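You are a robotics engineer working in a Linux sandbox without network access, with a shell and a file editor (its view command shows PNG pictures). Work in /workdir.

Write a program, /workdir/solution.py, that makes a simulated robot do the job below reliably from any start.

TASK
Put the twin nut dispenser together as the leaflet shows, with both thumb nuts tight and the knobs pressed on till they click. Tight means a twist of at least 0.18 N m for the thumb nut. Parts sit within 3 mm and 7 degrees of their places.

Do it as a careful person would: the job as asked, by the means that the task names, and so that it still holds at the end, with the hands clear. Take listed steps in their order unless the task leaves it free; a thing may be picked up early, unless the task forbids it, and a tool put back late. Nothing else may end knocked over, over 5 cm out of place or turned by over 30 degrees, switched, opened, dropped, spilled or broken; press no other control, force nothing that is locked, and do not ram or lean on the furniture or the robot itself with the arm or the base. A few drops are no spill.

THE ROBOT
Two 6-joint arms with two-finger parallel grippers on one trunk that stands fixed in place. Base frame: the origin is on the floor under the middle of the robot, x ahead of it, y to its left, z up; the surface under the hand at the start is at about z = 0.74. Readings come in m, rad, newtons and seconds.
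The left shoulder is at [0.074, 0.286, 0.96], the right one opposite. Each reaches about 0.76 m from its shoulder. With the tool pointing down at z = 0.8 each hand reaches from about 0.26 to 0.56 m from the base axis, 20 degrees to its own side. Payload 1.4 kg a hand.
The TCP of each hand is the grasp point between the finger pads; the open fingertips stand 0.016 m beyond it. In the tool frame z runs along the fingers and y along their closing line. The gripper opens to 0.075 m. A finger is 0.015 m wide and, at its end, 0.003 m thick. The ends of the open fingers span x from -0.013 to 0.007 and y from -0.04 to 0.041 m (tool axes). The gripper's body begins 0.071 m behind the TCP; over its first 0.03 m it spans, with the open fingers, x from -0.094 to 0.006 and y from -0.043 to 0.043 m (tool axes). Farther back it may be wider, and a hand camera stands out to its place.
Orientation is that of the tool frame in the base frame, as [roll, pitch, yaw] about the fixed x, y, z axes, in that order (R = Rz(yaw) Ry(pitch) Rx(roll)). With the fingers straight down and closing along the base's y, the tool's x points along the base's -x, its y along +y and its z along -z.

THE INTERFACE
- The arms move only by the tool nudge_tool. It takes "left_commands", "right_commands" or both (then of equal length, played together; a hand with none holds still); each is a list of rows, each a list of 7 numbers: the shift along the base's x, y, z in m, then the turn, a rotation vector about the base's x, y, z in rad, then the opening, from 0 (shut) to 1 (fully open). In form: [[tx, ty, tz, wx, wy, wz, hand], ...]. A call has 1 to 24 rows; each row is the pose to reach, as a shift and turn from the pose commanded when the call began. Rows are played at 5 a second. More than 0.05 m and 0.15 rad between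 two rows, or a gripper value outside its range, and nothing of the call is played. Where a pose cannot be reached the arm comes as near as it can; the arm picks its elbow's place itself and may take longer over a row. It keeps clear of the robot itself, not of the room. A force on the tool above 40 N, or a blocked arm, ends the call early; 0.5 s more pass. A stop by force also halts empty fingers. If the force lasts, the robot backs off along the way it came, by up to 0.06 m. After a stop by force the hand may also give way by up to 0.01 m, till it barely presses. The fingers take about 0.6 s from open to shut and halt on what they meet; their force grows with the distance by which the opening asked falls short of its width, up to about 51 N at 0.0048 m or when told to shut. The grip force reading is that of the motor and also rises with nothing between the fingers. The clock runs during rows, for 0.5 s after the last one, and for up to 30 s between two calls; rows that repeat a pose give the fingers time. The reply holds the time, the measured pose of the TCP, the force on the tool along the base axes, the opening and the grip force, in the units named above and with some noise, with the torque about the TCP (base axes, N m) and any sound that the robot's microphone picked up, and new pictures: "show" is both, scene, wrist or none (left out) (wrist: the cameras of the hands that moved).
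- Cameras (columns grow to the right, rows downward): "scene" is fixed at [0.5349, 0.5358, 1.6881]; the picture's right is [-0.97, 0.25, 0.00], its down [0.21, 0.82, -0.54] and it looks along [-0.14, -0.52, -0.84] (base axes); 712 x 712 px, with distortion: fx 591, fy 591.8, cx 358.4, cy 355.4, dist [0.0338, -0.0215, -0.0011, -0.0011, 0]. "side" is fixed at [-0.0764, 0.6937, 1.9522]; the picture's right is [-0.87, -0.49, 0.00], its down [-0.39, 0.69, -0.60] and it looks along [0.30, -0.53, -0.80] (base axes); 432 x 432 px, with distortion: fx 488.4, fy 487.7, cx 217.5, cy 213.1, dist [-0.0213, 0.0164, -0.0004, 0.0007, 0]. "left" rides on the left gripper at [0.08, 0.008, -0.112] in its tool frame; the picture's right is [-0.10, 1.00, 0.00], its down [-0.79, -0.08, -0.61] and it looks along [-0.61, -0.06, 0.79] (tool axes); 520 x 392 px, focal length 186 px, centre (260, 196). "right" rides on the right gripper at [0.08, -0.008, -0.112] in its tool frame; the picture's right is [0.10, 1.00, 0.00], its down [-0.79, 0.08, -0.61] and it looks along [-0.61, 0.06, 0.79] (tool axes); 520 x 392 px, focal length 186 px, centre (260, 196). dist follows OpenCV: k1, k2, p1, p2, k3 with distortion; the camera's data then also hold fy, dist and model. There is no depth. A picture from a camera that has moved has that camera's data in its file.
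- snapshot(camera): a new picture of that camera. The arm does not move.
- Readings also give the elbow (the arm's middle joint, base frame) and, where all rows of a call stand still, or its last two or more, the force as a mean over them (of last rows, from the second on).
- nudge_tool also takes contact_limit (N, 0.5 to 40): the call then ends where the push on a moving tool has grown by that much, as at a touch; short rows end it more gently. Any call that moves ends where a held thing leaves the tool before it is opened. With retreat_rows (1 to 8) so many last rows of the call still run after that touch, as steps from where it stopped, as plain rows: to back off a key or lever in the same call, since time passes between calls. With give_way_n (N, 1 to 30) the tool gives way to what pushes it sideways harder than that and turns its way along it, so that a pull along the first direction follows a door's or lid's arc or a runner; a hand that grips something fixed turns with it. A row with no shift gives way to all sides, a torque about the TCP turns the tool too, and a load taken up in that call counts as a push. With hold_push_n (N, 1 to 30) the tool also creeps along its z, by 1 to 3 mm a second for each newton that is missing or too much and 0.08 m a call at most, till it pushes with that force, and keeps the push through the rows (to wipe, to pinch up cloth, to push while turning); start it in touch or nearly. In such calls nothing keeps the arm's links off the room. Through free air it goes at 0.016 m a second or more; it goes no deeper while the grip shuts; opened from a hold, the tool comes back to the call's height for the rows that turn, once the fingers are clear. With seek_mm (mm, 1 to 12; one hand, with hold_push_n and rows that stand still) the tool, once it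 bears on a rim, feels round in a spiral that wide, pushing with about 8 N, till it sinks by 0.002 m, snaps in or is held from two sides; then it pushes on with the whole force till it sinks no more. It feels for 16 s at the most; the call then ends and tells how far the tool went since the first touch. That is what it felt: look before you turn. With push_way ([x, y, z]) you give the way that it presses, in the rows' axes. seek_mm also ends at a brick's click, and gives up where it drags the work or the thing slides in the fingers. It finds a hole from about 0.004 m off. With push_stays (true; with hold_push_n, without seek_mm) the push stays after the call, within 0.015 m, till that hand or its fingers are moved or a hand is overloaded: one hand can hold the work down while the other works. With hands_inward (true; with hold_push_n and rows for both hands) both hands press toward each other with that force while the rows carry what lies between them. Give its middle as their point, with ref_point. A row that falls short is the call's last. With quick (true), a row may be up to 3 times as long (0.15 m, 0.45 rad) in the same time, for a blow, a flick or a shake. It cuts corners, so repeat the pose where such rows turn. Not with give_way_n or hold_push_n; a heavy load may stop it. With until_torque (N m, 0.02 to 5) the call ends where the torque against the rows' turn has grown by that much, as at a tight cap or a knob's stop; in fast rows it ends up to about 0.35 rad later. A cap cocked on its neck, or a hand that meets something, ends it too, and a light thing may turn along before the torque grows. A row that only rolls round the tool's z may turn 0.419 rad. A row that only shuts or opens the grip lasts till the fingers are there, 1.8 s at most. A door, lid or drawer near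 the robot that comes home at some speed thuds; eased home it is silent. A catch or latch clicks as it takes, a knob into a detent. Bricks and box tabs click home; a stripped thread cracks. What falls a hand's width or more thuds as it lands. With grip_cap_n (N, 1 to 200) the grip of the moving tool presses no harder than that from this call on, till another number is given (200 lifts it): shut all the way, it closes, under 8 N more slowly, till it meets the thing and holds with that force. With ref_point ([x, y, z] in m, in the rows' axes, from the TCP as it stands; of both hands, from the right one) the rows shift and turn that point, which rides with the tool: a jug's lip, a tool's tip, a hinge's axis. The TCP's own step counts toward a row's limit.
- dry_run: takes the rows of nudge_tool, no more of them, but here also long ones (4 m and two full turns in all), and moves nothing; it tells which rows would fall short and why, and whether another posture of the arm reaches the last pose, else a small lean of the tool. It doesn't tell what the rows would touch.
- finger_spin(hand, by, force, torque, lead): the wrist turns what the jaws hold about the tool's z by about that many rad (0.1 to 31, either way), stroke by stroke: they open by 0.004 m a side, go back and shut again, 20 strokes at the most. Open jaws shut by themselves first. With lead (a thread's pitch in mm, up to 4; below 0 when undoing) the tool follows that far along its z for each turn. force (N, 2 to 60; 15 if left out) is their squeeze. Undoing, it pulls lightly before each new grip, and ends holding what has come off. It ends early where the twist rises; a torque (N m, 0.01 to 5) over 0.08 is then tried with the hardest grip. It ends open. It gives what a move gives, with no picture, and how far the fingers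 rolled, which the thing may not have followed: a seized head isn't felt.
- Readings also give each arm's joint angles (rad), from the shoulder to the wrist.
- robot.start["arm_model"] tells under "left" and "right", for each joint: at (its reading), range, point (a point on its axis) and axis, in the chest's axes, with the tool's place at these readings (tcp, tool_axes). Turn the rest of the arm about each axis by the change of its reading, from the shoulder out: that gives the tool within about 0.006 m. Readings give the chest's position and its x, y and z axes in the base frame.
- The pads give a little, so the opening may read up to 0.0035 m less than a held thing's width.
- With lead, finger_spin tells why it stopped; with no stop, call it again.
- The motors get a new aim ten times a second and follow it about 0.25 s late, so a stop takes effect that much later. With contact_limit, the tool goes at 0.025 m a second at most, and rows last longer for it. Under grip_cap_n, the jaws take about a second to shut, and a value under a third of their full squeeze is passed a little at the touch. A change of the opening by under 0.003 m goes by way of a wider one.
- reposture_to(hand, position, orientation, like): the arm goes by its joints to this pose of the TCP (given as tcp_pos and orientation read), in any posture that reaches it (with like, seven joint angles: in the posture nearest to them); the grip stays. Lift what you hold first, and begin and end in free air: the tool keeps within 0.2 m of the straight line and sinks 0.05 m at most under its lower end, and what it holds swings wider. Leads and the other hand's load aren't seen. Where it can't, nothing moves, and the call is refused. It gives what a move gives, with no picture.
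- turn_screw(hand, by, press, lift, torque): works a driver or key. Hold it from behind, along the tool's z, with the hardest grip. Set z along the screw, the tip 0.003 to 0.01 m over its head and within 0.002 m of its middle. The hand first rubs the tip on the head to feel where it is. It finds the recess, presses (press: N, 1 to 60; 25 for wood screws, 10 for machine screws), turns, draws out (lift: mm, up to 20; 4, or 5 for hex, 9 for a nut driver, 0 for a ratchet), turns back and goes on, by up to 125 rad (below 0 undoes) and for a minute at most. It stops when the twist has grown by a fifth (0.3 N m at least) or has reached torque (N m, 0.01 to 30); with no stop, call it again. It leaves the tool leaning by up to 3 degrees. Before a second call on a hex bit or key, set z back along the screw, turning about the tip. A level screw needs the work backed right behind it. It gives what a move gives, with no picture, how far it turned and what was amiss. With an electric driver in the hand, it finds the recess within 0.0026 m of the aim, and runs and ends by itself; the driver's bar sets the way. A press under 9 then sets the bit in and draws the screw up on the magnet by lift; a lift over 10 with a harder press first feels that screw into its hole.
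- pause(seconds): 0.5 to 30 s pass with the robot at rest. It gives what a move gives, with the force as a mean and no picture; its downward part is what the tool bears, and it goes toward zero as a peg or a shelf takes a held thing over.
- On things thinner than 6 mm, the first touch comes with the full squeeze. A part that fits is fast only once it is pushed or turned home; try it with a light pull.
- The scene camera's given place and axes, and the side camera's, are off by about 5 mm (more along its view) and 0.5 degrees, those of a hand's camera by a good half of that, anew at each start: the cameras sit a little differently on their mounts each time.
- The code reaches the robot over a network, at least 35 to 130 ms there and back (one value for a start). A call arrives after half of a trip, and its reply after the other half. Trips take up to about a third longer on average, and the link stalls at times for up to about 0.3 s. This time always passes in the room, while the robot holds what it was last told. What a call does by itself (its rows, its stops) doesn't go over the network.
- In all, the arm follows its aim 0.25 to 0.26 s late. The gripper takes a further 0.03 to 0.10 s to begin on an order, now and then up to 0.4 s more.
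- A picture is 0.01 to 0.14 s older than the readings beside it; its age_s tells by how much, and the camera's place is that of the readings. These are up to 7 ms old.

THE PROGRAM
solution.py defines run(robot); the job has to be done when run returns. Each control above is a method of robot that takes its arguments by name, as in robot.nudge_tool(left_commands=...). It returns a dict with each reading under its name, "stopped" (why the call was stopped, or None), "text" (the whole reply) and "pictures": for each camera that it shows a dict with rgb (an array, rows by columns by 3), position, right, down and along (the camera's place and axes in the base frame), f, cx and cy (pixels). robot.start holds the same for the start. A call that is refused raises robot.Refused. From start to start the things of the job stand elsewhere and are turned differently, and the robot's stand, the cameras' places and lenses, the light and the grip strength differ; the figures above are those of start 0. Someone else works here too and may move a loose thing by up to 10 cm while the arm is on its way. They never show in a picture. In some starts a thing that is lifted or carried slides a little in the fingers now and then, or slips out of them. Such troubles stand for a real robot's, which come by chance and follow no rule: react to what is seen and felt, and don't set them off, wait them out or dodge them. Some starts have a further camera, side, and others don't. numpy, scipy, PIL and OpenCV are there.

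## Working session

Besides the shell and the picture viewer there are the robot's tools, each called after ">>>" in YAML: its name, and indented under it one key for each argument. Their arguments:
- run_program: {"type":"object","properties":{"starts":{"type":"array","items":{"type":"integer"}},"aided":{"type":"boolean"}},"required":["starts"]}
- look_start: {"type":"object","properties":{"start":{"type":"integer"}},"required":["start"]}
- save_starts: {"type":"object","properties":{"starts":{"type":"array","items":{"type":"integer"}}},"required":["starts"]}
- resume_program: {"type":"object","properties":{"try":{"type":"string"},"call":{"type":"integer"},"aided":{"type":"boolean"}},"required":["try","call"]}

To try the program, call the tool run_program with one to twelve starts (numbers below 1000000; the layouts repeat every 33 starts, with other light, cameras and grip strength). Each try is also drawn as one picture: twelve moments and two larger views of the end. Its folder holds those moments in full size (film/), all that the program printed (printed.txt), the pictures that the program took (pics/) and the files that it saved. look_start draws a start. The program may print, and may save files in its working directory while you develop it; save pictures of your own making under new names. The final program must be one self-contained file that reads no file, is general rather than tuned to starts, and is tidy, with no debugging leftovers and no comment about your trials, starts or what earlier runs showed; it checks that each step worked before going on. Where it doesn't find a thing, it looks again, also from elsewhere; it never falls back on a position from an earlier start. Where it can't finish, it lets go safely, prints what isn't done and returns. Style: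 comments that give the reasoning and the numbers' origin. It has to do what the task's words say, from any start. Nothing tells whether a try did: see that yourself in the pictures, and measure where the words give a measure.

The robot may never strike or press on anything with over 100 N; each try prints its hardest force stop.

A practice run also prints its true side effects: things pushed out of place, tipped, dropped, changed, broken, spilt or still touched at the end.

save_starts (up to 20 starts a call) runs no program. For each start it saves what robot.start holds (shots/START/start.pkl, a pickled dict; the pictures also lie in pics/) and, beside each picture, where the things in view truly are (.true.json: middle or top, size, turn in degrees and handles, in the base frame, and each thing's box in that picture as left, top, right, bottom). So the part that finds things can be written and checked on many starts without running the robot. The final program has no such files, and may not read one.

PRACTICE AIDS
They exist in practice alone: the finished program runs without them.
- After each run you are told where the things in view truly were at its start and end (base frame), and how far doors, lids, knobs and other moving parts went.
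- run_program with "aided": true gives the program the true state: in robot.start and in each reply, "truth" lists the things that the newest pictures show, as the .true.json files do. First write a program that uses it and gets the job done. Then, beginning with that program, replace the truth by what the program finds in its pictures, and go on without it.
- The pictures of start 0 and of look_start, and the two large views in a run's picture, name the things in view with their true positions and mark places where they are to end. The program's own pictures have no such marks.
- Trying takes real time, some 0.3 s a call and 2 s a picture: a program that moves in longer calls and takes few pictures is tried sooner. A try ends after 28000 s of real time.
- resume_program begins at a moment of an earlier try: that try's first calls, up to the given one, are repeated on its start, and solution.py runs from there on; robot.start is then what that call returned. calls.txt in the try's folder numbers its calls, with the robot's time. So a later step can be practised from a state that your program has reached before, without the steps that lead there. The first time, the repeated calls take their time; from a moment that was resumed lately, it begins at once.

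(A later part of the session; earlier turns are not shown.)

```bash
cd /workdir && cat src/50_plan.py
```

```text
# ------------------------------------------------------------------ keeping clear

def skin(kind, step=0.03):
    """Points all over a part's boxes, a step apart at the most."""
    return np.vstack([np.stack(np.meshgrid(*[np.linspace(a, b, 2 + int((b - a) / step)) for a, b in box]), -1)
                      .reshape(-1, 3) for box in kind.boxes])


def footprint(kind, pose):
    """Points all over a part as it is seen from above."""
    return np.unique(apply(pose, skin(kind, 0.014))[:, :2].round(3), axis=0)


class Room:
    """All that one arm has to keep clear of: the table, the robot, and the bodies but for those left out."""

    def __init__(self, world, arm, without=(), extra=(), other_arm=True):
        self.arm = arm
        placed_kinds = [(b.kind, b.pose()) for b in world.bodies if b not in without and b.root() is not arm]
        boxes = [(T @ frame(box.mean(1)), np.diff(box)[:, 0] / 2, kind.period == 0)
                 for kind, T in [*placed_kinds, *extra] for box in kind.boxes]
        self.poses, self.halves, self.round = (np.array(x) for x in zip(*boxes))
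        self.other = next(a.balls(a.q, a.width) for a in world.arms.values() if a is not arm) if other_arm else None

    def distance(self, points):
        """Distance of each point (last axis x, y, z) from the nearest body or the table."""
        flat = points.reshape(-1, 3)
        least = flat[:, 2] - TABLE
        for T, half, is_round in zip(self.poses, self.halves, self.round):
            extent = abs(T[:3, :3]) @ half + 0.09
            near = np.flatnonzero(np.all(abs(flat - T[:3, 3]) < extent, axis=1))
            if len(near):
                local = (flat[near] - T[:3, 3]) @ T[:3, :3]
                gap = abs(local) - half
                if is_round:
                    gap = np.c_[np.hypot(local[:, 0], local[:, 1]) - half[0], gap[:, 2]]
                outside = np.linalg.norm(np.maximum(gap, 0), axis=1) + np.minimum(gap.max(1), 0)
                least[near] = np.minimum(least[near], outside)
        return least.reshape(points.shape[:-1])

    def clearance(self, q, width, load=None):
        """Free room round the arm at each of the readings q. load is a held part's kind and pose in the tool."""
        centres, radii = self.arm.balls(q, width)
        if load:
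            points = apply(self.arm.tool(q) @ load[1], skin(load[0]))
            centres, radii = np.concatenate([centres, points], 1), np.r_[radii, np.zeros(points.shape[1])]
        free = self.distance(centres)
        for box in TRUNK.reshape(-1, 3, 2) * MM:
            gap = np.maximum(abs(centres - box.mean(1)) - np.diff(box)[:, 0] / 2, 0)
            free = np.minimum(free, np.linalg.norm(gap, axis=2) - 0.01)
        free = (free - radii).min(1)
        if self.other:
            spots, sizes = (x[self.other[1] > 0.011] for x in self.other)
            squares = (centres ** 2).sum(2)[..., None] - 2 * centres @ spots.T + (spots ** 2).sum(1)
            free = np.minimum(free, (np.sqrt(np.maximum(squares, 0)) - sizes - radii[:, None]).min((1, 2)) - 0.015)
        return free


def strain(q, spare):
    """A cost that grows as an arm nears its full reach or a joint's end, and is infinite beyond."""
    margin = np.minimum(q - LIMITS[:, 0], LIMITS[:, 1] - q).min(-1)
    cost = 1.5 * ramp(spare, 0.05, 0.008) ** 2 + 3 * ramp(spare, 0.008, 0.003) + ramp(margin, 0.3, 0.06) ** 2
    cost += 0.08 * q[..., 5] ** 2 + 0.1 * (q[..., 4] - 1.57) ** 2
    return np.where((spare > 0.003) & (margin > 0.06) & (abs(q[..., 0]) < 1.9), cost, np.inf)


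def posture_cost(room, poses, shifts, width):
    """The cost of working at each of the tool poses and at these shifts from them.
    Where nothing else will do, the margin round the links may be used up."""
    q, spare = room.arm.solve(np.array([shifted(poses, shift) for shift in shifts]))
    # A camera that is over the robot's deck does not see the table just beyond it.
    cost = strain(q, spare).max(0) + 2 * (apply(poses, (0.08, 0, -0.112))[:, 0] < TRUNK[0, 1] * MM)
    fit = np.flatnonzero(np.isfinite(cost))
    if len(fit):
        free = room.clearance(q[:, fit].reshape(-1, 6), width).reshape(len(shifts), -1).min(0)
        cost[fit] += np.where(free > -4 * MM, 1.5 * ramp(free, 8 * MM, 0) ** 2 + 6 * ramp(free, MM, -4 * MM), np.inf)
    return cost


def between(a, b, step=0.06):
    return np.linspace(a, b, 2 + int(abs(b - a).max() / step))


def route(room, start, goal, width, load=None):
    """Readings to pass on the way from start to goal: the shortest of some detours that keeps 25 mm clear,
    or as much as the two ends allow. Also gives by how much it falls short of that."""
    arm = room.arm

    def exits(q):
        T = arm.tool(q)
        back = T[:3, 2]
        shifts = [d * way for d in (0.04, 0.09, 0.16) for way in (EZ, -back, (EZ - back) * 0.7, -back * (1, 1, 0))]
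        near, spare = arm.solve(np.array([shifted(T, shift) for shift in shifts]))
        raised = [q - (0, a, 0, 0, 0, 0) for a in (0.12, 0.25, 0.45)]
        folded = [np.r_[q[0], a, b, c, np.pi / 2, q[5] * k] for a, b, c in ((-0.2, 1.75, 1.1), (-0.6, 2.2, 1.0)) for k in (1, 0)]
        return [q, *near[np.isfinite(strain(near, spare))], *raised, *folded]

    ends = arm.tool(np.array([start, goal]))[:, :3, 3]
    given = room.clearance(np.array([start, goal]), width, load)

    def shortfall(a, b):
        q = between(a, b)
        away = np.linalg.norm(arm.tool(q)[:, None, :3, 3] - ends, axis=2)
        needed = np.minimum(0.025, (given - 2 * MM + 0.2 * away).min(1))
        return max((needed - room.clearance(q, width, load)).max(), 0)

    def length(a, b):
        return np.max(abs(b - a) * (1.5, 1.5, 1.2, 1, 1, 1)) + 0.2 * norm(b - a)

    outs = [(q, shortfall(start, q)) for q in exits(start)]
    ins = [(q, shortfall(q, goal)) for q in exits(goal)]
    ways = sorted(((length(start, a) + length(a, b) + length(b, goal) + 300 * max(lack_a, lack_b), i, j)
                   for i, (a, lack_a) in enumerate(outs) for j, (b, lack_b) in enumerate(ins)))
    best = np.inf, None, None
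    for cost, i, j in ways:
        if cost >= best[0]:
            break
        lacks = [outs[i][1], shortfall(outs[i][0], ins[j][0]), ins[j][1]]
        if cost + 300 * lacks[1] < best[0]:
            best = cost + 300 * lacks[1], [start, outs[i][0], ins[j][0], goal], lacks
    # In a tight spot, the two stations are then moved about at random for as long as that helps.
    _, path, lacks = best
    random = np.random.default_rng(0)
    for trial in range(240):
        if max(lacks) < 3 * MM:
            break
        k = 1 + trial % 2
        T = nudged(arm.tool(path[k]), random.random() * random.standard_normal(6) * spread(50, 12))
        q, spare = arm.solve(T)
        if np.isfinite(strain(q, spare)):
            both = [shortfall(path[k - 1], q), shortfall(q, path[k + 1])]
            if norm(both) < norm(lacks[k - 1:k + 1]):
                path[k], lacks[k - 1:k + 1] = q, both
    return path[1:], max(lacks)


# ------------------------------------------------------------------ grips

class Grip:
    """A way to hold a part: the fingers close to width round the point (x, y), with their tips at height tip
    (mm; the part lies as rest says). The fingers point by tilt toward yaw, which is across the closing line.
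    clumsy is what it costs to put the part into its seat with this grip."""

    def __init__(self, tip, width, tilt, yaw=90, x=0, y=0, gap=10, clumsy=0.0, rest=np.eye(4)):
        lean = tilt * DEG
        below = 9 * np.cos(lean) + (7.4 if tilt > 0 else 3) * abs(np.sin(lean))
        self.T = inverse(rest) @ at(x, y, tip + below) @ hinge(2, yaw * DEG) @ hinge(1, -lean) @ DOWN @ inverse(PINCH)
        self.width, self.opening = width * MM, min((width + 2 * gap) * MM, OPEN)
        self.ajar = min(self.opening, self.width + 0.012)
        self.tilt, self.cost, self.clumsy = tilt, ((tilt - 12) / 45) ** 2, clumsy


def leaning(first, last, step=6, **how):
    return [Grip(tilt=tilt, **how) for tilt in range(first, last + 1, step)]


LID_GRIPS = leaning(-6, 66, tip=13.5, width=35.2) + leaning(-6, 66, tip=13.5, width=13, yaw=0)
TICKET_GRIPS = (leaning(-30, 66, tip=24, width=54)
                + [g for yaw in (0, 180) for g in leaning(0, 66, tip=28, width=3.4, yaw=yaw, clumsy=0.5)])
GRIPS = {
    # The stand is held by the plate, once that is screwed on.
    STAND: [g for yaw in (0, 180) for g in leaning(-12, 48, tip=POST_TOP - 4, width=54, yaw=yaw)]
    + [g for yaw in (90, -90) for g in leaning(-12, 48, tip=POST_TOP, width=62.4, yaw=yaw)],
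    CUP: leaning(-6, 60, tip=27, width=54),
    # With a finger in each square hole, the plate hangs in balance and the camera sees both studs.
    PLATE: leaning(-6, 54, tip=2, width=62.4) + leaning(-6, 48, tip=2, width=54, yaw=0, clumsy=5),
    NUT: leaning(0, 54, tip=3.5, width=24.6),
    HOUSING: leaning(-6, 66, tip=44, width=58)
    + [g for x in (-16, 16) for g in leaning(-6, 66, tip=44, width=48, yaw=0, x=x, clumsy=1)],
    # By the two upper vanes: the lower ones leave the fingers no room in the housing.
    WHEEL: leaning(-6, 54, tip=7, width=21.7, gap=8) + leaning(-6, 54, tip=7, width=21.7, gap=8, yaw=-90),
    # Unless the tool leans well over, the knob hides from the camera the shaft that it has to go on.
    KNOB: leaning(-30, 12, tip=3.5, width=28.5, clumsy=5) + leaning(18, 18, tip=3.5, width=28.5, clumsy=0.8)
    + leaning(24, 54, tip=3.5, width=28.5),
    # From a tool that leans far over, the camera no longer has the hopper's foot in view.
    HOPPER: leaning(-6, 48, tip=88, width=55.3, yaw=0) + leaning(54, 54, tip=88, width=55.3, yaw=0, clumsy=2)
    + leaning(60, 78, tip=88, width=55.3, yaw=0, clumsy=8)
    + [g for x in (-41.5, 41.5) for first, last, clumsy in ((-6, 48, 0.5), (54, 66, 8))
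       for g in leaning(first, last, tip=88, width=2.5, x=x, gap=12, clumsy=clumsy)],
    RED_LID: LID_GRIPS, GREEN_LID: LID_GRIPS, RED_TICKET: TICKET_GRIPS, GREEN_TICKET: TICKET_GRIPS}
# Held by its near end, a hopper reaches farthest.
RAKE_GRIPS = leaning(30, 72, tip=88, width=55.3, yaw=0, x=-26)
# Grips (tip, width, y) for each way of lying toppled, from either side. A hopper on its broad side is taken by a wall.
RESCUES = {kind: [g for rest, (tip, width, y) in zip(TOPPLED[kind], places) for yaw in (90, -90) if width
                  for g in leaning(-54, 54, 12, tip=tip, width=width, y=y, yaw=yaw, rest=rest, clumsy=12)]
           for kind, places in {CUP: [(15, 53, -12), (24, 47.5, 0)], NUT: [(3.5, 24.6, -1.7), (3.5, 24.6, -2.5), (1.5, 24.6, 0)],
                                KNOB: [(5, 28.5, 3), (5, 28.5, 0)], HOUSING: [(14, 58, -13), (19, 48, -5), (22, 58, 0)],
                                HOPPER: [(0, 0, 0), (55, 55.3, -25)], RED_TICKET: [(-0.5, 54, -9), (-0.5, 54, 9)],
                                GREEN_TICKET: [(-0.5, 54, -9), (-0.5, 54, 9)]}.items()}


def likenesses(kind):
    """The turns about its z that leave a part as it was."""
    return hinge(2, np.arange(0, 2 * np.pi - 0.01, kind.period or 15 * DEG))


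def grip_costs(room, grips, poses, shifts, release):
    """For each grip, the cost of holding a part at the best of these like poses and at shifts from it, and that pose."""
    costs = np.full((len(grips), len(poses)), np.inf)
    widths = np.array([g.ajar if release else g.opening for g in grips])
    for width in set(widths):
        rows = np.flatnonzero(widths == width)
        tools = np.array([poses @ grips[k].T for k in rows])
        costs[rows] = posture_cost(room, tools.reshape(-1, 4, 4), [0 * EZ, *shifts], width).reshape(len(rows), -1)
    return costs.min(1), poses[costs.argmin(1)]


# ------------------------------------------------------------------ carrying

HOVER = 0.018


class Seat:
    """Where a part belongs on its support, and how far (mm) it travels there after it could first touch.
    The support is a body, the seat of one, or None for the table, over which the part may have to be drawn by drag."""

    def __init__(self, kind, support, local, entry=0, drag=None):
        self.kind, self.support, self.local, self.entry, self.drag, self.body = kind, support, local, entry * MM, drag, None

    @property
    def parent(self):
        return getattr(self.support, "body", None) or self.support

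    def pose(self):
        return self.parent.pose() @ self.local if self.parent else self.local

    def shifts(self):
        """Where else the hand has to be able to take the part."""
        if self.parent:
            return [(self.entry + HOVER) * self.pose()[:3, 2]]
        return [0.035 * EZ] + ([] if self.drag is None else [self.drag / 2, self.drag])

    def offset(self, body):
        return step_of(inverse(self.pose()) @ body.pose())

    def tilt(self, body):
        """How far the body leans out of true; a wheel may turn on its shaft."""
        return norm(self.offset(body)[[3, 5] if self.kind is WHEEL else [3, 4]])


def free_spots(world, others, shape, taboo):
    """Places on the table, spread before the two arms, where a footprint has room between the others (a tree of points).
    taboo is a point and a distance to keep from it."""
    x0, x1, y0, y1 = world.table
    front = max(x0, 0.19) - shape[:, 0].min() + 0.015
    grid = np.mgrid[front:0.6:0.015, max(y0 + 0.1, -0.6):min(y1 - 0.1, 0.6):0.015].reshape(2, -1).T
    points = grid[:, None] + shape
    free = others.query(points, distance_upper_bound=0.06)[0].min(1)
    if taboo:
        free = np.minimum(free, np.linalg.norm(points - taboo[0][:2], axis=2).min(1) - taboo[1])
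    spots = []
    for wish in (0.36, 0), (0.27, 0), (0.36, 0.16), (0.36, -0.16), (0.42, 0.35), (0.42, -0.35), (0.52, 0.2), (0.52, -0.2):
        cost = np.linalg.norm(grid - wish, axis=1) / 0.1 + 2 * ramp(free, 0.06, 0.014) + 99 * (free < 0.014)
        if cost.min() < 9 and all(norm(grid[cost.argmin()] - spot) > 0.04 for spot in spots):
            spots.append(grid[cost.argmin()])
    return spots


class Carriage:
    """Plans how a part gets to its seat: by which arm and grip, and where it is put down to be taken anew."""

    def __init__(self, world, body, shunned=(), grips=None):
        self.world, self.body, self.place = world, body, Seat(body.kind, None, body.pose())
        self.grips = grips or GRIPS[body.kind] + RESCUES.get(body.kind, []) * body.fallen
        self.holds = [(arm, grip) for arm in world.arms.values() for grip in self.grips]
        self.own = np.array([grip.cost + 0.4 * shunned.count((body, arm, grip)) for arm, grip in self.holds])
        self.taking, self.here = self.suppose().costs(self.place)

    def suppose(self, without=(), extra=()):
        """From now on the costs are those without some bodies, and with extra shapes."""
        self.rooms = [Room(self.world, arm, [self.body, *without], extra, other_arm=False) for arm in self.world.arms.values()]
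        return self

    def costs(self, seat):
        """For each hold, the cost of taking the part from a seat or bringing it there, and its best like pose."""
        pose, kind = seat.pose(), self.body.kind
        tables = [grip_costs(room, self.grips, pose @ likenesses(kind), seat.shifts(), bool(seat.parent)) for room in self.rooms]
        costs, poses = (np.concatenate(column) for column in zip(*tables))
        if seat.parent:
            costs += [grip.clumsy for _, grip in self.holds]
        elif pose[2, 2] < 0.9 and seat is not self.place:
            costs += 1
        if any(norm(b.middle() - apply(pose, kind.middle)) < 0.012 for b in self.world.bodies if b is not self.body):
            costs += np.inf
        return costs, poses

    def ease(self, *seats):
        return sum(self.costs(seat)[0].min() for seat in seats)

    def direct(self, seat):
        return (self.taking + self.own + self.costs(seat)[0]).min()

    def stations(self, taboo=None, toppled=False):
        """Seats on the table; a part that has fallen may have to be turned over in steps."""
        kind, seats = self.body.kind, []
        others = KDTree(np.vstack([footprint(b.kind, b.pose()) for b in self.world.bodies if b is not self.body]))
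        for rest in rests(kind, toppled):
            period = kind.period if abs(rest[2, 2]) > 0.9 else 2 * np.pi
            for T in hinge(2, np.arange(0, period - 0.01 if period else 0.1, 30 * DEG)) @ rest:
                spots = free_spots(self.world, others, footprint(kind, T), taboo)
                seats += [Seat(kind, None, shifted(T, (x, y, TABLE))) for x, y in spots[:8 if rest[2, 2] > 0.9 else 3]]
        return seats

    def first_leg(self, goals, detour=np.inf, pockets=()):
        """The first leg of the best way to one of the goals: its cost, arm and grip, the like pose to take the part
        at, the one to bring it to, and that seat. detour is the cost of putting it down at a station on the way."""
        seats, tables = list(goals), [self.costs(seat) for seat in goals]
        costs = np.array([table[0] for table in tables])
        # Of several goals, those are better that leave more ways to take the part again.
        onward = np.minimum(costs, 3).mean(1)
        onward -= onward.min()
        # A part that is taken up from its side hangs badly in the fingers, so it had better be stood up first.
        rash = 12 * self.body.toppled()
        if (self.taking + self.own + costs).min() + rash > detour + 0.5 and np.isfinite(self.taking).any():
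            seats += [*pockets, *self.stations(toppled=self.body.toppled())]
            tables += [self.costs(seat) for seat in seats[len(goals):]]
            costs, onward = np.array([table[0] for table in tables]), np.r_[onward, [np.inf] * (len(seats) - len(goals))]
            for _ in range(3):
                onward = np.minimum(onward, detour + (costs + self.own + (costs + onward[:, None]).min(0)).min(1))
        total = self.taking + self.own + costs + onward[:, None]
        total[:len(goals)] += rash
        i, k = np.unravel_index(total.argmin(), total.shape)
        return total[i, k], *self.holds[k], self.here[k], tables[i][1][k], seats[i]
```

```bash
cd /workdir && cat src/60_motion.py src/65_eyes.py
```

```text
# ------------------------------------------------------------------ moving

# Commands stay inside the joints' ranges, and short of the straight elbow.
COMMANDS = np.maximum(LIMITS[:, 0] + 0.004, (-9, -9, 0.28, -9, -9, -9)), LIMITS[:, 1] - 0.004
# The joints' turn (rad) in one row at the usual speed.
PACE = np.array([0.1, 0.1, 0.13, 0.16, 0.16, 0.16])
SUBSETS = [np.flatnonzero([k >> j & 1 for j in range(6)]) for k in range(1, 64)]


def row_lengths(arm, q, shift, turn):
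    """The tool's steps between readings q, in rows that may shift and turn by so much."""
    tools = links(arm.side, q)[5]
    shifts = np.linalg.norm(np.diff(tools[:, :3, 3], axis=0), axis=1)
    turns = Rotation.from_matrix(tools[1:, :3, :3] @ tools[:-1, :3, :3].transpose(0, 2, 1)).magnitude()
    return np.maximum(shifts / shift, turns / turn)


class Trouble(Exception):
    """A step did not work out."""


class Mover:
    """Moves the arms through readings, and keeps the world's picture up to date."""

    def __init__(self, robot, world):
        self.robot, self.world = robot, world
        self.reply, self.pictures, self.heard = robot.start, dict(robot.start["pictures"]), ""

    def send(self, commands, openings, **options):
        """One call that plays joint commands and openings, both given arm by arm."""
        rows = {arm.name + "_commands": self.rows(arm, commands[arm], openings[arm]).tolist() for arm in commands}
        try:
            self.reply = self.robot.nudge_tool(**rows, **options)
        except self.robot.Refused as refusal:
            raise Trouble("a move was refused (%s)" % refusal)
        self.world.read(self.reply)
        self.pictures = dict(self.reply.get("pictures") or {})
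        self.heard += str(self.reply.get("heard", ""))
        for arm in commands:
            arm.command, arm.opening = commands[arm][-1], openings[arm][-1]
        if self.reply["stopped"] or "out of reach" in self.reply["text"]:
            self.world.read(self.robot.pause(seconds=0.5))
            for arm in commands:
                arm.command, arm.astray = arm.q + arm.sag, True
            raise Trouble(self.reply["stopped"] or "the arm fell short")
        if any(arm.held and not arm.holds() for arm in commands):
            raise Trouble("the fingers are empty")

    @staticmethod
    def rows(arm, commands, openings):
        tools = links(arm.side, np.vstack([arm.command, *commands]))[5]
        steps = np.array([difference(T, tools[0]) for T in tools])
        for before, step in zip(steps, steps[1:]):
            # Past half a turn, the rotation vector has to grow on instead of flipping over.
            if before[3:] @ step[3:] < -4:
                step[3:] *= 1 - 2 * np.pi / norm(step[3:])
        return np.c_[steps[1:], np.clip(np.asarray(openings) / OPEN, 0, 1)]

    def play(self, arm, commands, openings=None, show="none", **options):
        """Plays joint commands, in as many calls as they need."""
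        scale = 3 if options.get("quick") else 1
        openings = np.broadcast_to(arm.opening if openings is None else openings, len(commands))
        commands = np.vstack([arm.command, *np.clip(commands, *COMMANDS)])
        parts = np.ceil(row_lengths(arm, commands, 0.048 * scale, 0.146 * scale) + 1e-9).astype(int)
        commands = np.vstack([np.linspace(a, b, n + 1)[1:] for a, b, n in zip(commands, commands[1:], parts)])
        openings = np.repeat(openings, parts)
        while len(commands):
            # Rotation vectors lie the farther apart the longer they are.
            turns = self.rows(arm, commands[:24], openings[:24])[:, 3:6]
            long = np.linalg.norm(np.diff(turns, axis=0), axis=1) > 0.149 * scale
            count = long.argmax() + 1 if long.any() else len(turns)
            if 8 < count < len(commands) < count + 3:
                count -= 3
            self.send({arm: commands[:count]}, {arm: openings[:count]}, show=show if count == len(commands) else "none", **options)
            commands, openings = commands[count:], openings[count:]

    @staticmethod
    def paced(arm, stations, speed):
        """Readings row by row along straight lines between the stations; speed is a share of the most allowed."""
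        fine = np.vstack([between(a, b, 0.02) for a, b in zip(stations, stations[1:])])
        steps = np.maximum(row_lengths(arm, fine, 0.036, 0.105), (abs(np.diff(fine, axis=0)) / PACE).max(1))
        time = np.r_[0, np.cumsum(steps / speed + 1e-9)]
        # The first and the last row are the shorter, to ease the arm in and out.
        count = int(np.ceil(time[-1] + (time[-1] > 1.5)))
        weights = np.ones(count)
        weights[[0, -1]] = 0.5 if count > 2 else 1
        ticks = np.cumsum(weights) / weights.sum() * time[-1]
        return np.array([np.interp(ticks, time, joint) for joint in fine.T]).T

    @staticmethod
    def led(arm, path):
        """Commands for a path of readings: each joint's leads by its friction, in the way that it has to go."""
        commands, place, ways = [], arm.q.copy(), np.zeros(6)
        for q in path:
            moving = abs(q - place) > 1.5e-3
            ways, place = np.where(moving, np.sign(q - place), ways), np.where(moving, q, place)
            commands.append(place + ways * arm.band + arm.sag + arm.load)
        return np.array(commands)

    @staticmethod
    def learn(arm, ways):
        """A joint that came to rest in free air, going one way, shows its sag plus or minus its friction."""
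        for j in np.flatnonzero(ways):
            h = np.array([1, ways[j]])
            P = arm.doubt[j] + np.diag([(0.12 * BAND[j]) ** 2, (0.08 * BAND[j]) ** 2])
            gain = P @ h / (h @ P @ h + SCATTER[j] ** 2)
            miss = np.clip(arm.command[j] - arm.q[j] - arm.sag[j] - ways[j] * arm.band[j], -2 * BAND[j], 2 * BAND[j])
            arm.sag[j] = np.clip(arm.sag[j] + gain[0] * miss, -0.06, 0.06)
            arm.band[j] = np.clip(arm.band[j] + gain[1] * miss, 0.5 * BAND[j], 1.8 * BAND[j])
            arm.doubt[j] = P - np.outer(gain, h @ P)

    def follow(self, arm, stations, speed=1.0, free=True, **options):
        path = np.vstack([arm.q, self.paced(arm, [arm.q, *stations], speed)])
        commands = self.led(arm, path[1:])
        # A picture is a little older than the readings, so the arm has to be at rest before it.
        self.play(arm, np.vstack([commands, commands[-1]]) if "show" in options else commands, **options)
        last = path[-1] - path[-2]
        self.learn(arm, free * np.sign(last) * (abs(last) > 1.5e-3))

    def regain(self, arm):
        """Finds the commanded pose again: joints that have all just moved trail it by their friction."""
        arm.unlearn()
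        ways = np.sign(LIMITS.mean(1) - arm.q)
        self.play(arm, arm.command + np.outer((0.03, 0.06, 0.08), ways))
        arm.command = arm.q + ways * BAND

    def line(self, arm, *goals, speed=0.4, **options):
        """Takes the tool straight through true poses."""
        poses = [nudged(a, difference(b, a) * t) for a, b in zip([arm.pose(), *goals], goals) for t in np.linspace(0.2, 1, 5)]
        self.follow(arm, np.clip(arm.solve(np.array(poses))[0], *COMMANDS), speed, **options)

    def steer(self, arm, goal, held, slack, stroke=None, gap=0.0, tries=4):
        """Takes a pose that rides on the tool (held) to within slack of a goal; tells how far from it that was.

        A joint that moves stops a little off its aim, so only those joints move that mend more than they spoil.
        With a stroke (joint turns), it is the end of that stroke that counts, and the pose waits a gap above it."""
        first = None
        for _ in range(tries):
            pose = arm.pose() @ held
            J, M = arm.steering(pose), np.eye(6)
            if stroke is not None:
                M[:, 2] = -(J @ stroke) / (J @ stroke)[2]
                M[2, 2] = 1
            miss = M @ step_of(inverse(goal) @ pose) - (0, 0, gap, 0, 0, 0)
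            first = norm(miss[:3]) if first is None else first
            miss, J = miss / slack, M @ J / slack[:, None]
            best, change = miss @ miss - 0.5, np.zeros(6)
            for joints in SUBSETS:
                A = J[:, joints]
                turn = np.linalg.solve(A.T @ A + np.eye(len(joints)) * 60, -A.T @ miss)
                cost = np.sum((miss + A @ turn) ** 2) + np.sum((A * SCATTER[joints]) ** 2) + 60 * turn @ turn
                if cost < best:
                    best, change = cost, turn @ np.eye(6)[joints]
            if miss @ miss < 1.5 or abs(change).max() < 1.5e-3:
                break
            self.follow(arm, [arm.q + change], 0.3)
        return first

    def travel(self, arm, goal, opening=None, **options):
        """Takes the tool to a true pose, round all that stands in the way."""
        load = (arm.held.kind, arm.held.local) if arm.held else None
        stations, lack = route(Room(self.world, arm), arm.q, arm.solve(goal)[0], max(arm.width, opening or 0), load)
        if lack > 0.018:
            raise Trouble("no free way for the %s arm" % arm.name)
        # A slower arm cuts its corners less.
        self.follow(arm, stations, 1 - 0.6 * ramp(lack, 0.003, 0.012), openings=opening, **options)

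    def withdraw(self, arm, distance=0.045, **options):
        """Takes the open fingers away from what they held, along the clearest line."""
        T, room = arm.pose(), Room(self.world, arm)
        ways = [way / norm(way) for way in (EZ, EZ - T[:3, 2], -T[:3, 2], 0.01 * EZ - T[:3, 2] * (1, 1, 0))]

        def worth(way):
            q, spare = arm.solve(np.array([shifted(T, t * distance * way) for t in (0.2, 0.4, 0.7, 1)]))
            return np.minimum(room.clearance(q, arm.width), 0.01).sum() - 0.02 * min(strain(q, spare).max() / 4, 1)

        self.line(arm, shifted(T, distance * max(ways, key=worth)), speed=0.5, **options)

    def both(self, goals, **options):
        """Takes the two empty hands straight to their goals, high over the table."""
        ends = {arm: angles(arm.side, goal)[0] for arm, goal in zip(self.world.arms.values(), goals)}
        count = max(len(self.paced(arm, [arm.q, q], 1)) for arm, q in ends.items())
        commands = {arm: self.led(arm, np.linspace(arm.q, q, count + 1)[1:]) for arm, q in ends.items()}
        for rows in np.array_split(np.arange(count), 1 + count // 22):
            self.send({arm: commands[arm][rows] for arm in ends}, {arm: [OPEN] * len(rows) for arm in ends},
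                      **(options if rows[-1] == count - 1 else {"show": "none"}))

    def fingers(self, arm, opening, **options):
        self.play(arm, [arm.command], opening, **options)


# ------------------------------------------------------------------ looking

def polar(arm, azimuth, radius, height, tilt):
    """A tool pose in front of an arm's foot; the azimuth (degrees) counts away from the other arm."""
    return (frame(arm.foot * (1, 1, 0)) @ hinge(2, -arm.side * azimuth * DEG) @ frame((radius, 0, height))
            @ hinge(1, -tilt * DEG) @ DOWN)


# From these poses the hands' cameras cover the table, and pass 0.1 m above the tallest part.
SURVEY = [(-45, 0.30, 1.0, 0), (-15, 0.36, 1.02, 12), (10, 0.24, 0.98, -5), (30, 0.36, 1.02, 12), (60, 0.30, 1.0, 0)]
PARK = 35, 0.2, 1.05, 10


class Eyes(Mover):
    def look(self, camera, *watched, fingers=False):
        """Takes in the last reply's picture from this camera, or else a new one."""
        picture = self.pictures.pop(camera, None) or self.robot.snapshot(camera=camera)["pictures"][camera]
        self.view, seen = self.world.absorb(camera, picture, watched, fingers)
        return seen

    def park(self, *arms):
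        for arm in arms:
            if norm(arm.pose()[:3, 3] - polar(arm, *PARK)[:3, 3]) > 0.05:
                self.travel(arm, polar(arm, *PARK))

    def use(self, arm):
        """Gets the other arm out of the way."""
        self.park(*[other for other in self.world.arms.values() if other is not arm])

    def overview(self, least):
        """Searches the pictures of the fixed cameras."""
        for camera in "scene", "side":
            if camera in self.robot.start["pictures"]:
                self.look(camera)
                self.world.discover(self.view, least)

    def tour(self, least, done=lambda: False):
        """Searches the table with both hands' cameras."""
        arms = self.world.arms
        for poses in zip(SURVEY, SURVEY[::-1]):
            if not done():
                self.both([polar(arm, *pose) for arm, pose in zip(arms.values(), poses)], show="wrist")
                for name in arms:
                    self.look(name, fingers=True)
                    self.world.discover(self.view, least)

    def inspect(self, point, least):
        """Searches round a point of the table from close by."""
        arm = min(self.world.arms.values(), key=lambda a: norm((point - a.foot)[:2]))
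        x, y, _ = point - arm.foot
        self.use(arm)
        # The camera looks 37 degrees ahead of the fingers.
        pose = polar(arm, np.clip(-arm.side * np.arctan2(y, x) / DEG, -80, 80), np.clip(np.hypot(x, y) - 0.12, 0.2, 0.44), 0.94, 0)
        room = Room(self.world, arm)
        for rise in 0, 0.05, 0.1:
            if room.clearance(arm.solve(shifted(pose, rise * EZ)[None])[0], OPEN)[0] > 0.03:
                self.travel(arm, shifted(pose, rise * EZ), OPEN, show="wrist")
                self.look(arm.name)
                self.world.discover(self.view, least)
                break

    def survey(self):
        """The first look round: it finds the kit, and shows how the arms and cameras differ from their readings."""
        world = self.world
        self.overview(0.55)
        for name in world.arms:
            self.look(name, fingers=True)
        self.both([polar(arm, *PARK) for arm in world.arms.values()], show="scene")
        self.overview(0.55)
        self.tour(0.55)
        self.locate([world.stand])
        # Only small features tell the stand's front from its back.
        self.inspect(world.stand.middle(), 0.55)
        world.review(self.view, world.stand)
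        for body in world.missing(world.SURE):
            if 0 < body.trust <= world.SURE and body.kind not in SCENERY:
                self.inspect(body.middle(), 0.55)

    def locate(self, bodies, needed=True):
        """Looks until these bodies are found: where they were last, from the fixed cameras, then all over."""
        world = self.world

        def lost():
            return [body.root() for body in bodies if not body.root().trust]

        for least in 0.55, 0.42, 0.3:
            for body in lost():
                if body in lost() and body.middle()[2] > TABLE / 2:
                    body.fallen |= least < 0.5
                    self.inspect(body.middle(), least)
            if lost():
                self.park(*world.arms.values())
                self.overview(least)
                self.tour(least, lambda: not lost())
        if needed and lost():
            raise Trouble("cannot find the " + lost()[0].kind.name)
```

```bash
cd /workdir && cat dev/ex.py && cat dev/harness.py && ls runs | tail -30 && cat dev/summ.py && cat /tmp/c.py
```

```text
from harness import *
import resource
U=np.array([1e3]*3+[1/DEG]*3)
def f(v,n=1): return '['+' '.join(('%.'+str(n)+'f')%x for x in v)+']'
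class X(Job):
    resumed=False; until=None; seat=None
    def true(s,b):
        c=[t for t in things(s.robot) if KIND.get(t['name']) is b.kind] if s.robot.truth else []
        c=[t for t in c if norm(np.array(t['centre'])-b.middle())<.04]
        return min(c,key=lambda t:norm(np.array(t['centre'])-b.middle())) if c else None
    def err(s,b):
        t,ts=s.true(b),s.true(s.world.stand)
        if not t: return ''
        if not ts or b is s.world.stand or not b.parent: return 'e-t(abs) %s'%f((b.middle()-t['centre'])*1e3)
        TS=true_bodies([ts])[0][1]; p=apply(inverse(TS),t['centre'])
        return 'e-t %s tilt %s'%(f((apply(inverse(s.world.stand.pose()),b.middle())-p)*1e3),t['tilt'])
    def look(s,camera,*watched,**o):
        B=list(s.world.bodies); seen=super().look(camera,*watched,**o)
        cv2.imwrite('v%03d_%s.jpg'%(s.robot.n,camera),draw(s.view,s.world.bodies,1.6 if camera in s.world.arms else 1.3,txt=s.robot.n,sup=seen)[...,::-1])
        with open('looks.pkl','ab') as fl: pickle.dump((s.robot.n,camera,s.view.T,[(a.name,a.q,a.width,a.errors) for a in s.world.arms.values()],[(b.kind.name,b.pose(),isinstance(b.parent,Arm),seen.get(b)) for b in s.world.bodies]),fl)
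        gone=[b.kind.name for b in B if b not in s.world.bodies]
        if gone: say('   ',s.robot.n,camera,'LOST',gone)
        if watched:
            b=watched[0]; say('   ',s.robot.n,'look',*['%s %.2f'%(x.kind.name.split()[-1],seen.get(x,-1)) for x in watched],'off '+f(s.seat.offset(b)*U) if s.seat else '',s.err(b))
        return seen
    def steer(s,arm,*a,**k):
        n=s.robot.n; r=super().steer(arm,*a,**k)
        if s.robot.n>n and not hasattr(s,'twists'): say('   ',s.robot.n,'steer',s.robot.n-n,'from %.1f'%(r*1e3),f(s.seat.offset(arm.held)*U) if s.seat and arm.held else f(step_of(inverse(a[0])@arm.pose())*U))
        return r
    def pick(s,arm,body,grip):
        s.seat=None; say('  pick',body.kind.name,arm.name,'tilt',grip.tilt,'w %.1f'%(grip.width*1e3),'at',f(body.middle(),3),'trust %.2f'%body.root().trust)
        super().pick(arm,body,grip); say('    width %.1f'%(arm.width*1e3),'in hand',f(difference(body.local,inverse(grip.T))*U))
    def put_down(s,arm,pose): s.seat=None; say('  put down',f(pose[:3,3],3)); super().put_down(arm,pose)
    def insert(s,arm,seat): s.seat=seat; super().insert(arm,seat)
    def enter(s,arm,seat,*a):
        r=super().enter(arm,seat,*a); say('   ',s.robot.n,'enter',r,f(seat.offset(arm.held)*U)); return r
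    def rub(s,arm,*a):
        n,o=s.robot.n,s.seat.offset(arm.held); r=super().rub(arm,*a)
        if s.robot.n>n: say('   ',n,'RUB from',f(o*U),'rounds',s.robot.n-n,r,f(s.seat.offset(arm.held)*U))
        return r
    def press(s,arm,seat,*a):
        r=super().press(arm,seat,*a); say('   ',s.robot.n,'press',r,f(seat.offset(arm.held)*U),s.reply[arm.name+'_wrist_force']); return r
    def sweep(s,nut):
        s.seat=None; r=super().sweep(nut); say('  sweep',r[0].name,r[1].tilt,r[3]/DEG); return r
    def play(s,arm,c,openings=None,**k):
        super().play(arm,c,openings,**k)
        if k.get('quick') and openings is None: s.twists.append('%.2f'%s.reply[arm.name+'_moment'][2])
        elif k.get('quick'): s.twists.append('|')
    def guard(s,fn,*a):
        try: return fn(*a)
        except Trouble as t: say('  TROUBLE',s.robot.n,t); s.troubles.append('%d %s'%(s.robot.n,str(t)[:60])); raise
    def recover(s): s.guard(super().recover)
    def advance(s,seats):
        checkpoint(s,seats[0].kind.name)
        if seats[0].kind is s.until: raise KeyboardInterrupt
        s.guard(super().advance,seats)
    def screw(s,seat):
        checkpoint(s,'screw'); s.twists=[]
        try: s.guard(super().screw,seat)
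        finally: say('    twists',*s.twists); del s.twists
        say('    nut',f(seat.body.local[:3,3]*1e3),s.err(seat.body))
    def survey(s):
        if not s.resumed: super().survey(); say('survey',*['%s:%d'%(b.kind.name.split()[-1][:4],b.trust*100) for b in s.world.kit if not b.parent],'table',s.world.table)
    def leave(s,arm,seat): say('    leave'); super().leave(arm,seat)
    def sink(s,arm,seat):
        r=super().sink(arm,seat); say('    sink',r); return r
    def rake(s,body): say('  rake',body.kind.name,f(body.middle(),3)); r=super().rake(body); say('  raked',r); return r
    def draw(s,arm,body,pose,drag): s.seat=None; say('  draw',f(drag,3)); super().draw(arm,body,pose,drag)
    def inspect(s,p,least): say('  inspect',f(p,3),least); super().inspect(p,least)
    def set_aside(s,body,*a): say('  set aside',body.kind.name); return super().set_aside(body,*a)
    def face_front(s): checkpoint(s,'turn'); s.seat=None; s.guard(super().face_front); say('    stand',f(s.world.stand.pose()[:2,3],3),'%.0f'%(yaw_of(s.world.stand.pose())/DEG),s.true(s.world.stand))
    def grasp_for(s,poses): r=super().grasp_for(poses); say('  twirl',r[0].name,r[1].tilt,r[1].width,r[2],'of',len(poses),f(poses[0][:2,3],3),f(poses[-1][:2,3],3)); return r
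    def follow(s,arm,st,*a,**k):
        super().follow(arm,st,*a,**k)
        if arm.load.any() and arm.held: say('   ',s.robot.n,'push',f(s.seat.offset(arm.held)*U),s.reply[arm.name+'_wrist_force'])
        elif arm.load.any(): say('   ',s.robot.n,'lag',f(difference(arm.tool(st[-1]),arm.pose())*U),'wrench',f(np.linalg.solve(arm.steering(frame(s.world.stand.pose()[:3,3])).T,arm.load*STIFFNESS)),s.reply[arm.name+'_wrist_force'],s.reply[arm.name+'_moment'],'w %.1f'%(arm.width*1e3))
    def regain(s,arm): c=arm.command-arm.q; super().regain(arm); say('   ',s.robot.n,'regain')
def audit(s):
    T=things(s.robot) if s.robot.truth else []; S=[t for t in T if t['name']=='dispenser stand']
    if S:
        TS=true_bodies(S)[0][1]
        for t in T: say('  end',t['name'],f(apply(inverse(TS),t['centre'])*1e3),'yaw %.0f'%(wrap(t['yaw']*DEG-yaw_of(TS))/DEG),'tilt',t['tilt'])
def main(robot,cls=X,until=None):
    robot=Logged(robot); t0=time.time(); resumed=robot.start['time_s']>0
    if resumed: robot.start=dict(robot.start,pictures=robot.start.get('pictures') or {})
    j=cls(robot); j.troubles=[]
    if resumed: restore(j,robot); j.resumed=True; robot.start=dict(robot.start,pictures={'scene':None})
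    j.until=until
    try: j.assemble(); msg='DONE'
    except Trouble as t: msg='FAILED '+str(t)
    except KeyboardInterrupt: msg='until'
    except Exception: msg='CRASH '+traceback.format_exc()[-200:]; say(traceback.format_exc())
    say(msg)
    try: j.finish(); j.look('scene'); audit(j)
    except Exception: msg+=' FINISH '+traceback.format_exc()[-100:]
    print(msg,'| placed',sum(s.body is not None for s in j.seats),'| t %.0f wall %.0f cpu %.0f MB %d'%(robot.t,time.time()-t0,time.process_time(),resource.getrusage(0).ru_maxrss/1024),'|',j.troubles)
import sys; sys.path.insert(0,'/workdir/dev')
import core, copyreg, traceback
from core import *
def _kind(n): return getattr(core,n)
KN={id(v):k for k,v in vars(core).items() if isinstance(v,Kind)}
copyreg.pickle(Kind,lambda k:(_kind,(KN[id(k)],)) if id(k) in KN else (copyreg._reconstructor,(Kind,object,None),k.__dict__))
def say(*a):
    with open('log.txt','a') as f: print(*a,file=f)
def pack(r):
    r=dict(r)
    if r.get('pictures'): r['pictures']={c:{**p,'rgb':cv2.imencode('.png',np.ascontiguousarray(p['rgb']))[1]} for c,p in r['pictures'].items()}
    return r
def unpack(r):
    r=dict(r)
    if r.get('pictures'): r['pictures']={c:{**p,'rgb':cv2.imdecode(p['rgb'],1)} for c,p in r['pictures'].items()}
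    return r
class Logged:
    def __init__(s,robot): s.r=robot; s.start=robot.start; s.Refused=robot.Refused; s.n=0; s.f=open('calls.pkl','wb'); s.truth={}; s.t=0; s.note('start',{},robot.start)
    def note(s,name,k,r):
        pickle.dump((s.n,name,k,pack(r)),s.f); s.f.flush()
        if 'time_s' in r: s.last=r; s.t=r['time_s']; s.nl=s.n
        if r.get('truth'): s.truth=r['truth']
        if r.get('stopped'): say('  STOP',s.n,r['stopped'])
        if r.get('heard'): say('  HEARD',s.n,r['heard'])
    def __getattr__(s,name):
        def f(**k):
            t0=time.time(); r=getattr(s.r,name)(**k); r['wall']=time.time()-t0; s.n+=1; s.note(name,k,r); return r
        return f
def folder(run):
    a,_,b=str(run).partition('_'); return glob.glob(f'/workdir/runs/{int(a):03d}_'+(f'start{b}' if b else '*'))[0]
def calls(run):
    f=open(folder(run)+'/calls.pkl','rb'); out={}
    try:
        while 1: n,name,k,r=pickle.load(f); out[n if name!='start' else -1]=(name,k,r)
    except EOFError: return out
def key(r): return '%.1f_%.4f_%.4f'%(r['time_s'],r['left_tcp_pos'][0],r['right_tcp_pos'][0])
def checkpoint(job,name=''):
    d={k:v for k,v in vars(job).items() if k not in('robot','view','reply','pictures')}
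    pickle.dump((job.robot.nl,d),open('ck_%s_%03d.pkl'%(key(job.robot.last),job.robot.nl),'wb')); say('==',name,'call',job.robot.nl,'t',job.robot.t,'cpu %.0f'%time.process_time())
def restore(job,robot):
    val=lambda k:np.array(list(map(float,k.split('_')[:3])))*[.01,1,1]
    f=min(sorted(glob.glob('/workdir/runs/*/ck_*.pkl'))[::-1],key=lambda f:norm(val(f.split('ck_')[1])-val(key(robot.start)))); print('restore',f,key(robot.start))
    robot.n,d=pickle.load(open(f,'rb')); vars(job).update(d); job.reply=robot.start; job.pictures={}; job.robot=robot; job.world.read(robot.start)
def things(robot):
    t=robot.truth
    return t['things'] if isinstance(t,dict) else t
def ckpt(run,n):
    return pickle.load(open(glob.glob(folder(run)+f'/ck_*_{n:03d}.pkl')[0],'rb'))[1]
ALLG={k:G+RESCUES.get(k,[])+RAKE_GRIPS*(k is HOPPER) for k,G in GRIPS.items()}
def _grip(n,i): return ALLG[getattr(core,n)][i]
GN={id(g):(KN[id(k)],i) for k,G in ALLG.items() for i,g in enumerate(G)}
copyreg.pickle(Grip,lambda g:(_grip,GN[id(g)]) if id(g) in GN else (copyreg._reconstructor,(Grip,object,None),g.__dict__))
026_start4
026_start5
026_start7
027_start12
027_start17
027_start18
027_start19
027_start20
027_start23
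027_start29
027_start3
027_start30
027_start7
028_start19
029_start19
030_start12
031_start20
032_start113
033_start138
033_start143
033_start148
033_start150
033_start153
033_start154
033_start155
033_start157
033_start159
033_start160
033_start163
033_start164
import sys,re,glob
for f in sorted(glob.glob(f'/workdir/runs/{int(sys.argv[1]):03d}_*/log.txt')):
    L=open(f).read().split('\n'); out=[]; cur=None
    for l in L+['== end call 0 t 0']:
        m=re.match(r'== (.*) call (\d+) t ([\d.]+)',l)
        if m:
            if cur: out.append('%s%s%s:%d%s'%(cur['n'],cur['p'],cur['d'],float(m[3])-cur['t'] if float(m[3]) else 0,cur['e']))
            cur=dict(n=m[1].split()[-1][:4],t=float(m[3]),p='',d='',e='')
        elif cur:
            m=re.search(r'(?:pick .*|sweep) (left|right) (?:tilt )?(-?\d+)',l)
            if m: cur['p']='.'+m[1][0]+m[2]
            for k,c in ('put down','>'),('RUB','r'),('enter False','X'),('press False','P'),('TROUBLE','!'),('LOST','L'):
                if k in l: cur['e']+=c
    print(f.split('/')[3],*out)
import sys; sys.path.insert(0,'/workdir/dev')
from harness import *
def show(run,a,b,arm):
    C=calls(run)
    for n in range(a,b+1):
        name,k,r=C[n]; rows=np.array(k.get(arm+'_commands',[[0]*7]))
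        if 'time_s' not in r: continue
        T=[t for t in (r.get('truth') or {}).get('things',[])] if isinstance(r.get('truth'),dict) else (r.get('truth') or [])
        print(n,name[:5],len(rows),'last',rows[-1].round(3),{a:b for a,b in k.items() if 'comm' not in a},'t',r['time_s'],'p',r[arm+'_tcp_pos'],'w',r[arm+'_width'],'g',r[arm+'_grasp_force'],'F',r[arm+'_wrist_force'],r.get('heard'))
        if r.get('stopped'): print('    ',r['text'][:420].replace('\n',' | '))
if __name__=='__main__':
  for a in sys.argv[1:]:
    run,x,y,arm=a.split(':'); print('--',a); show(run,int(x),int(y),arm)
```

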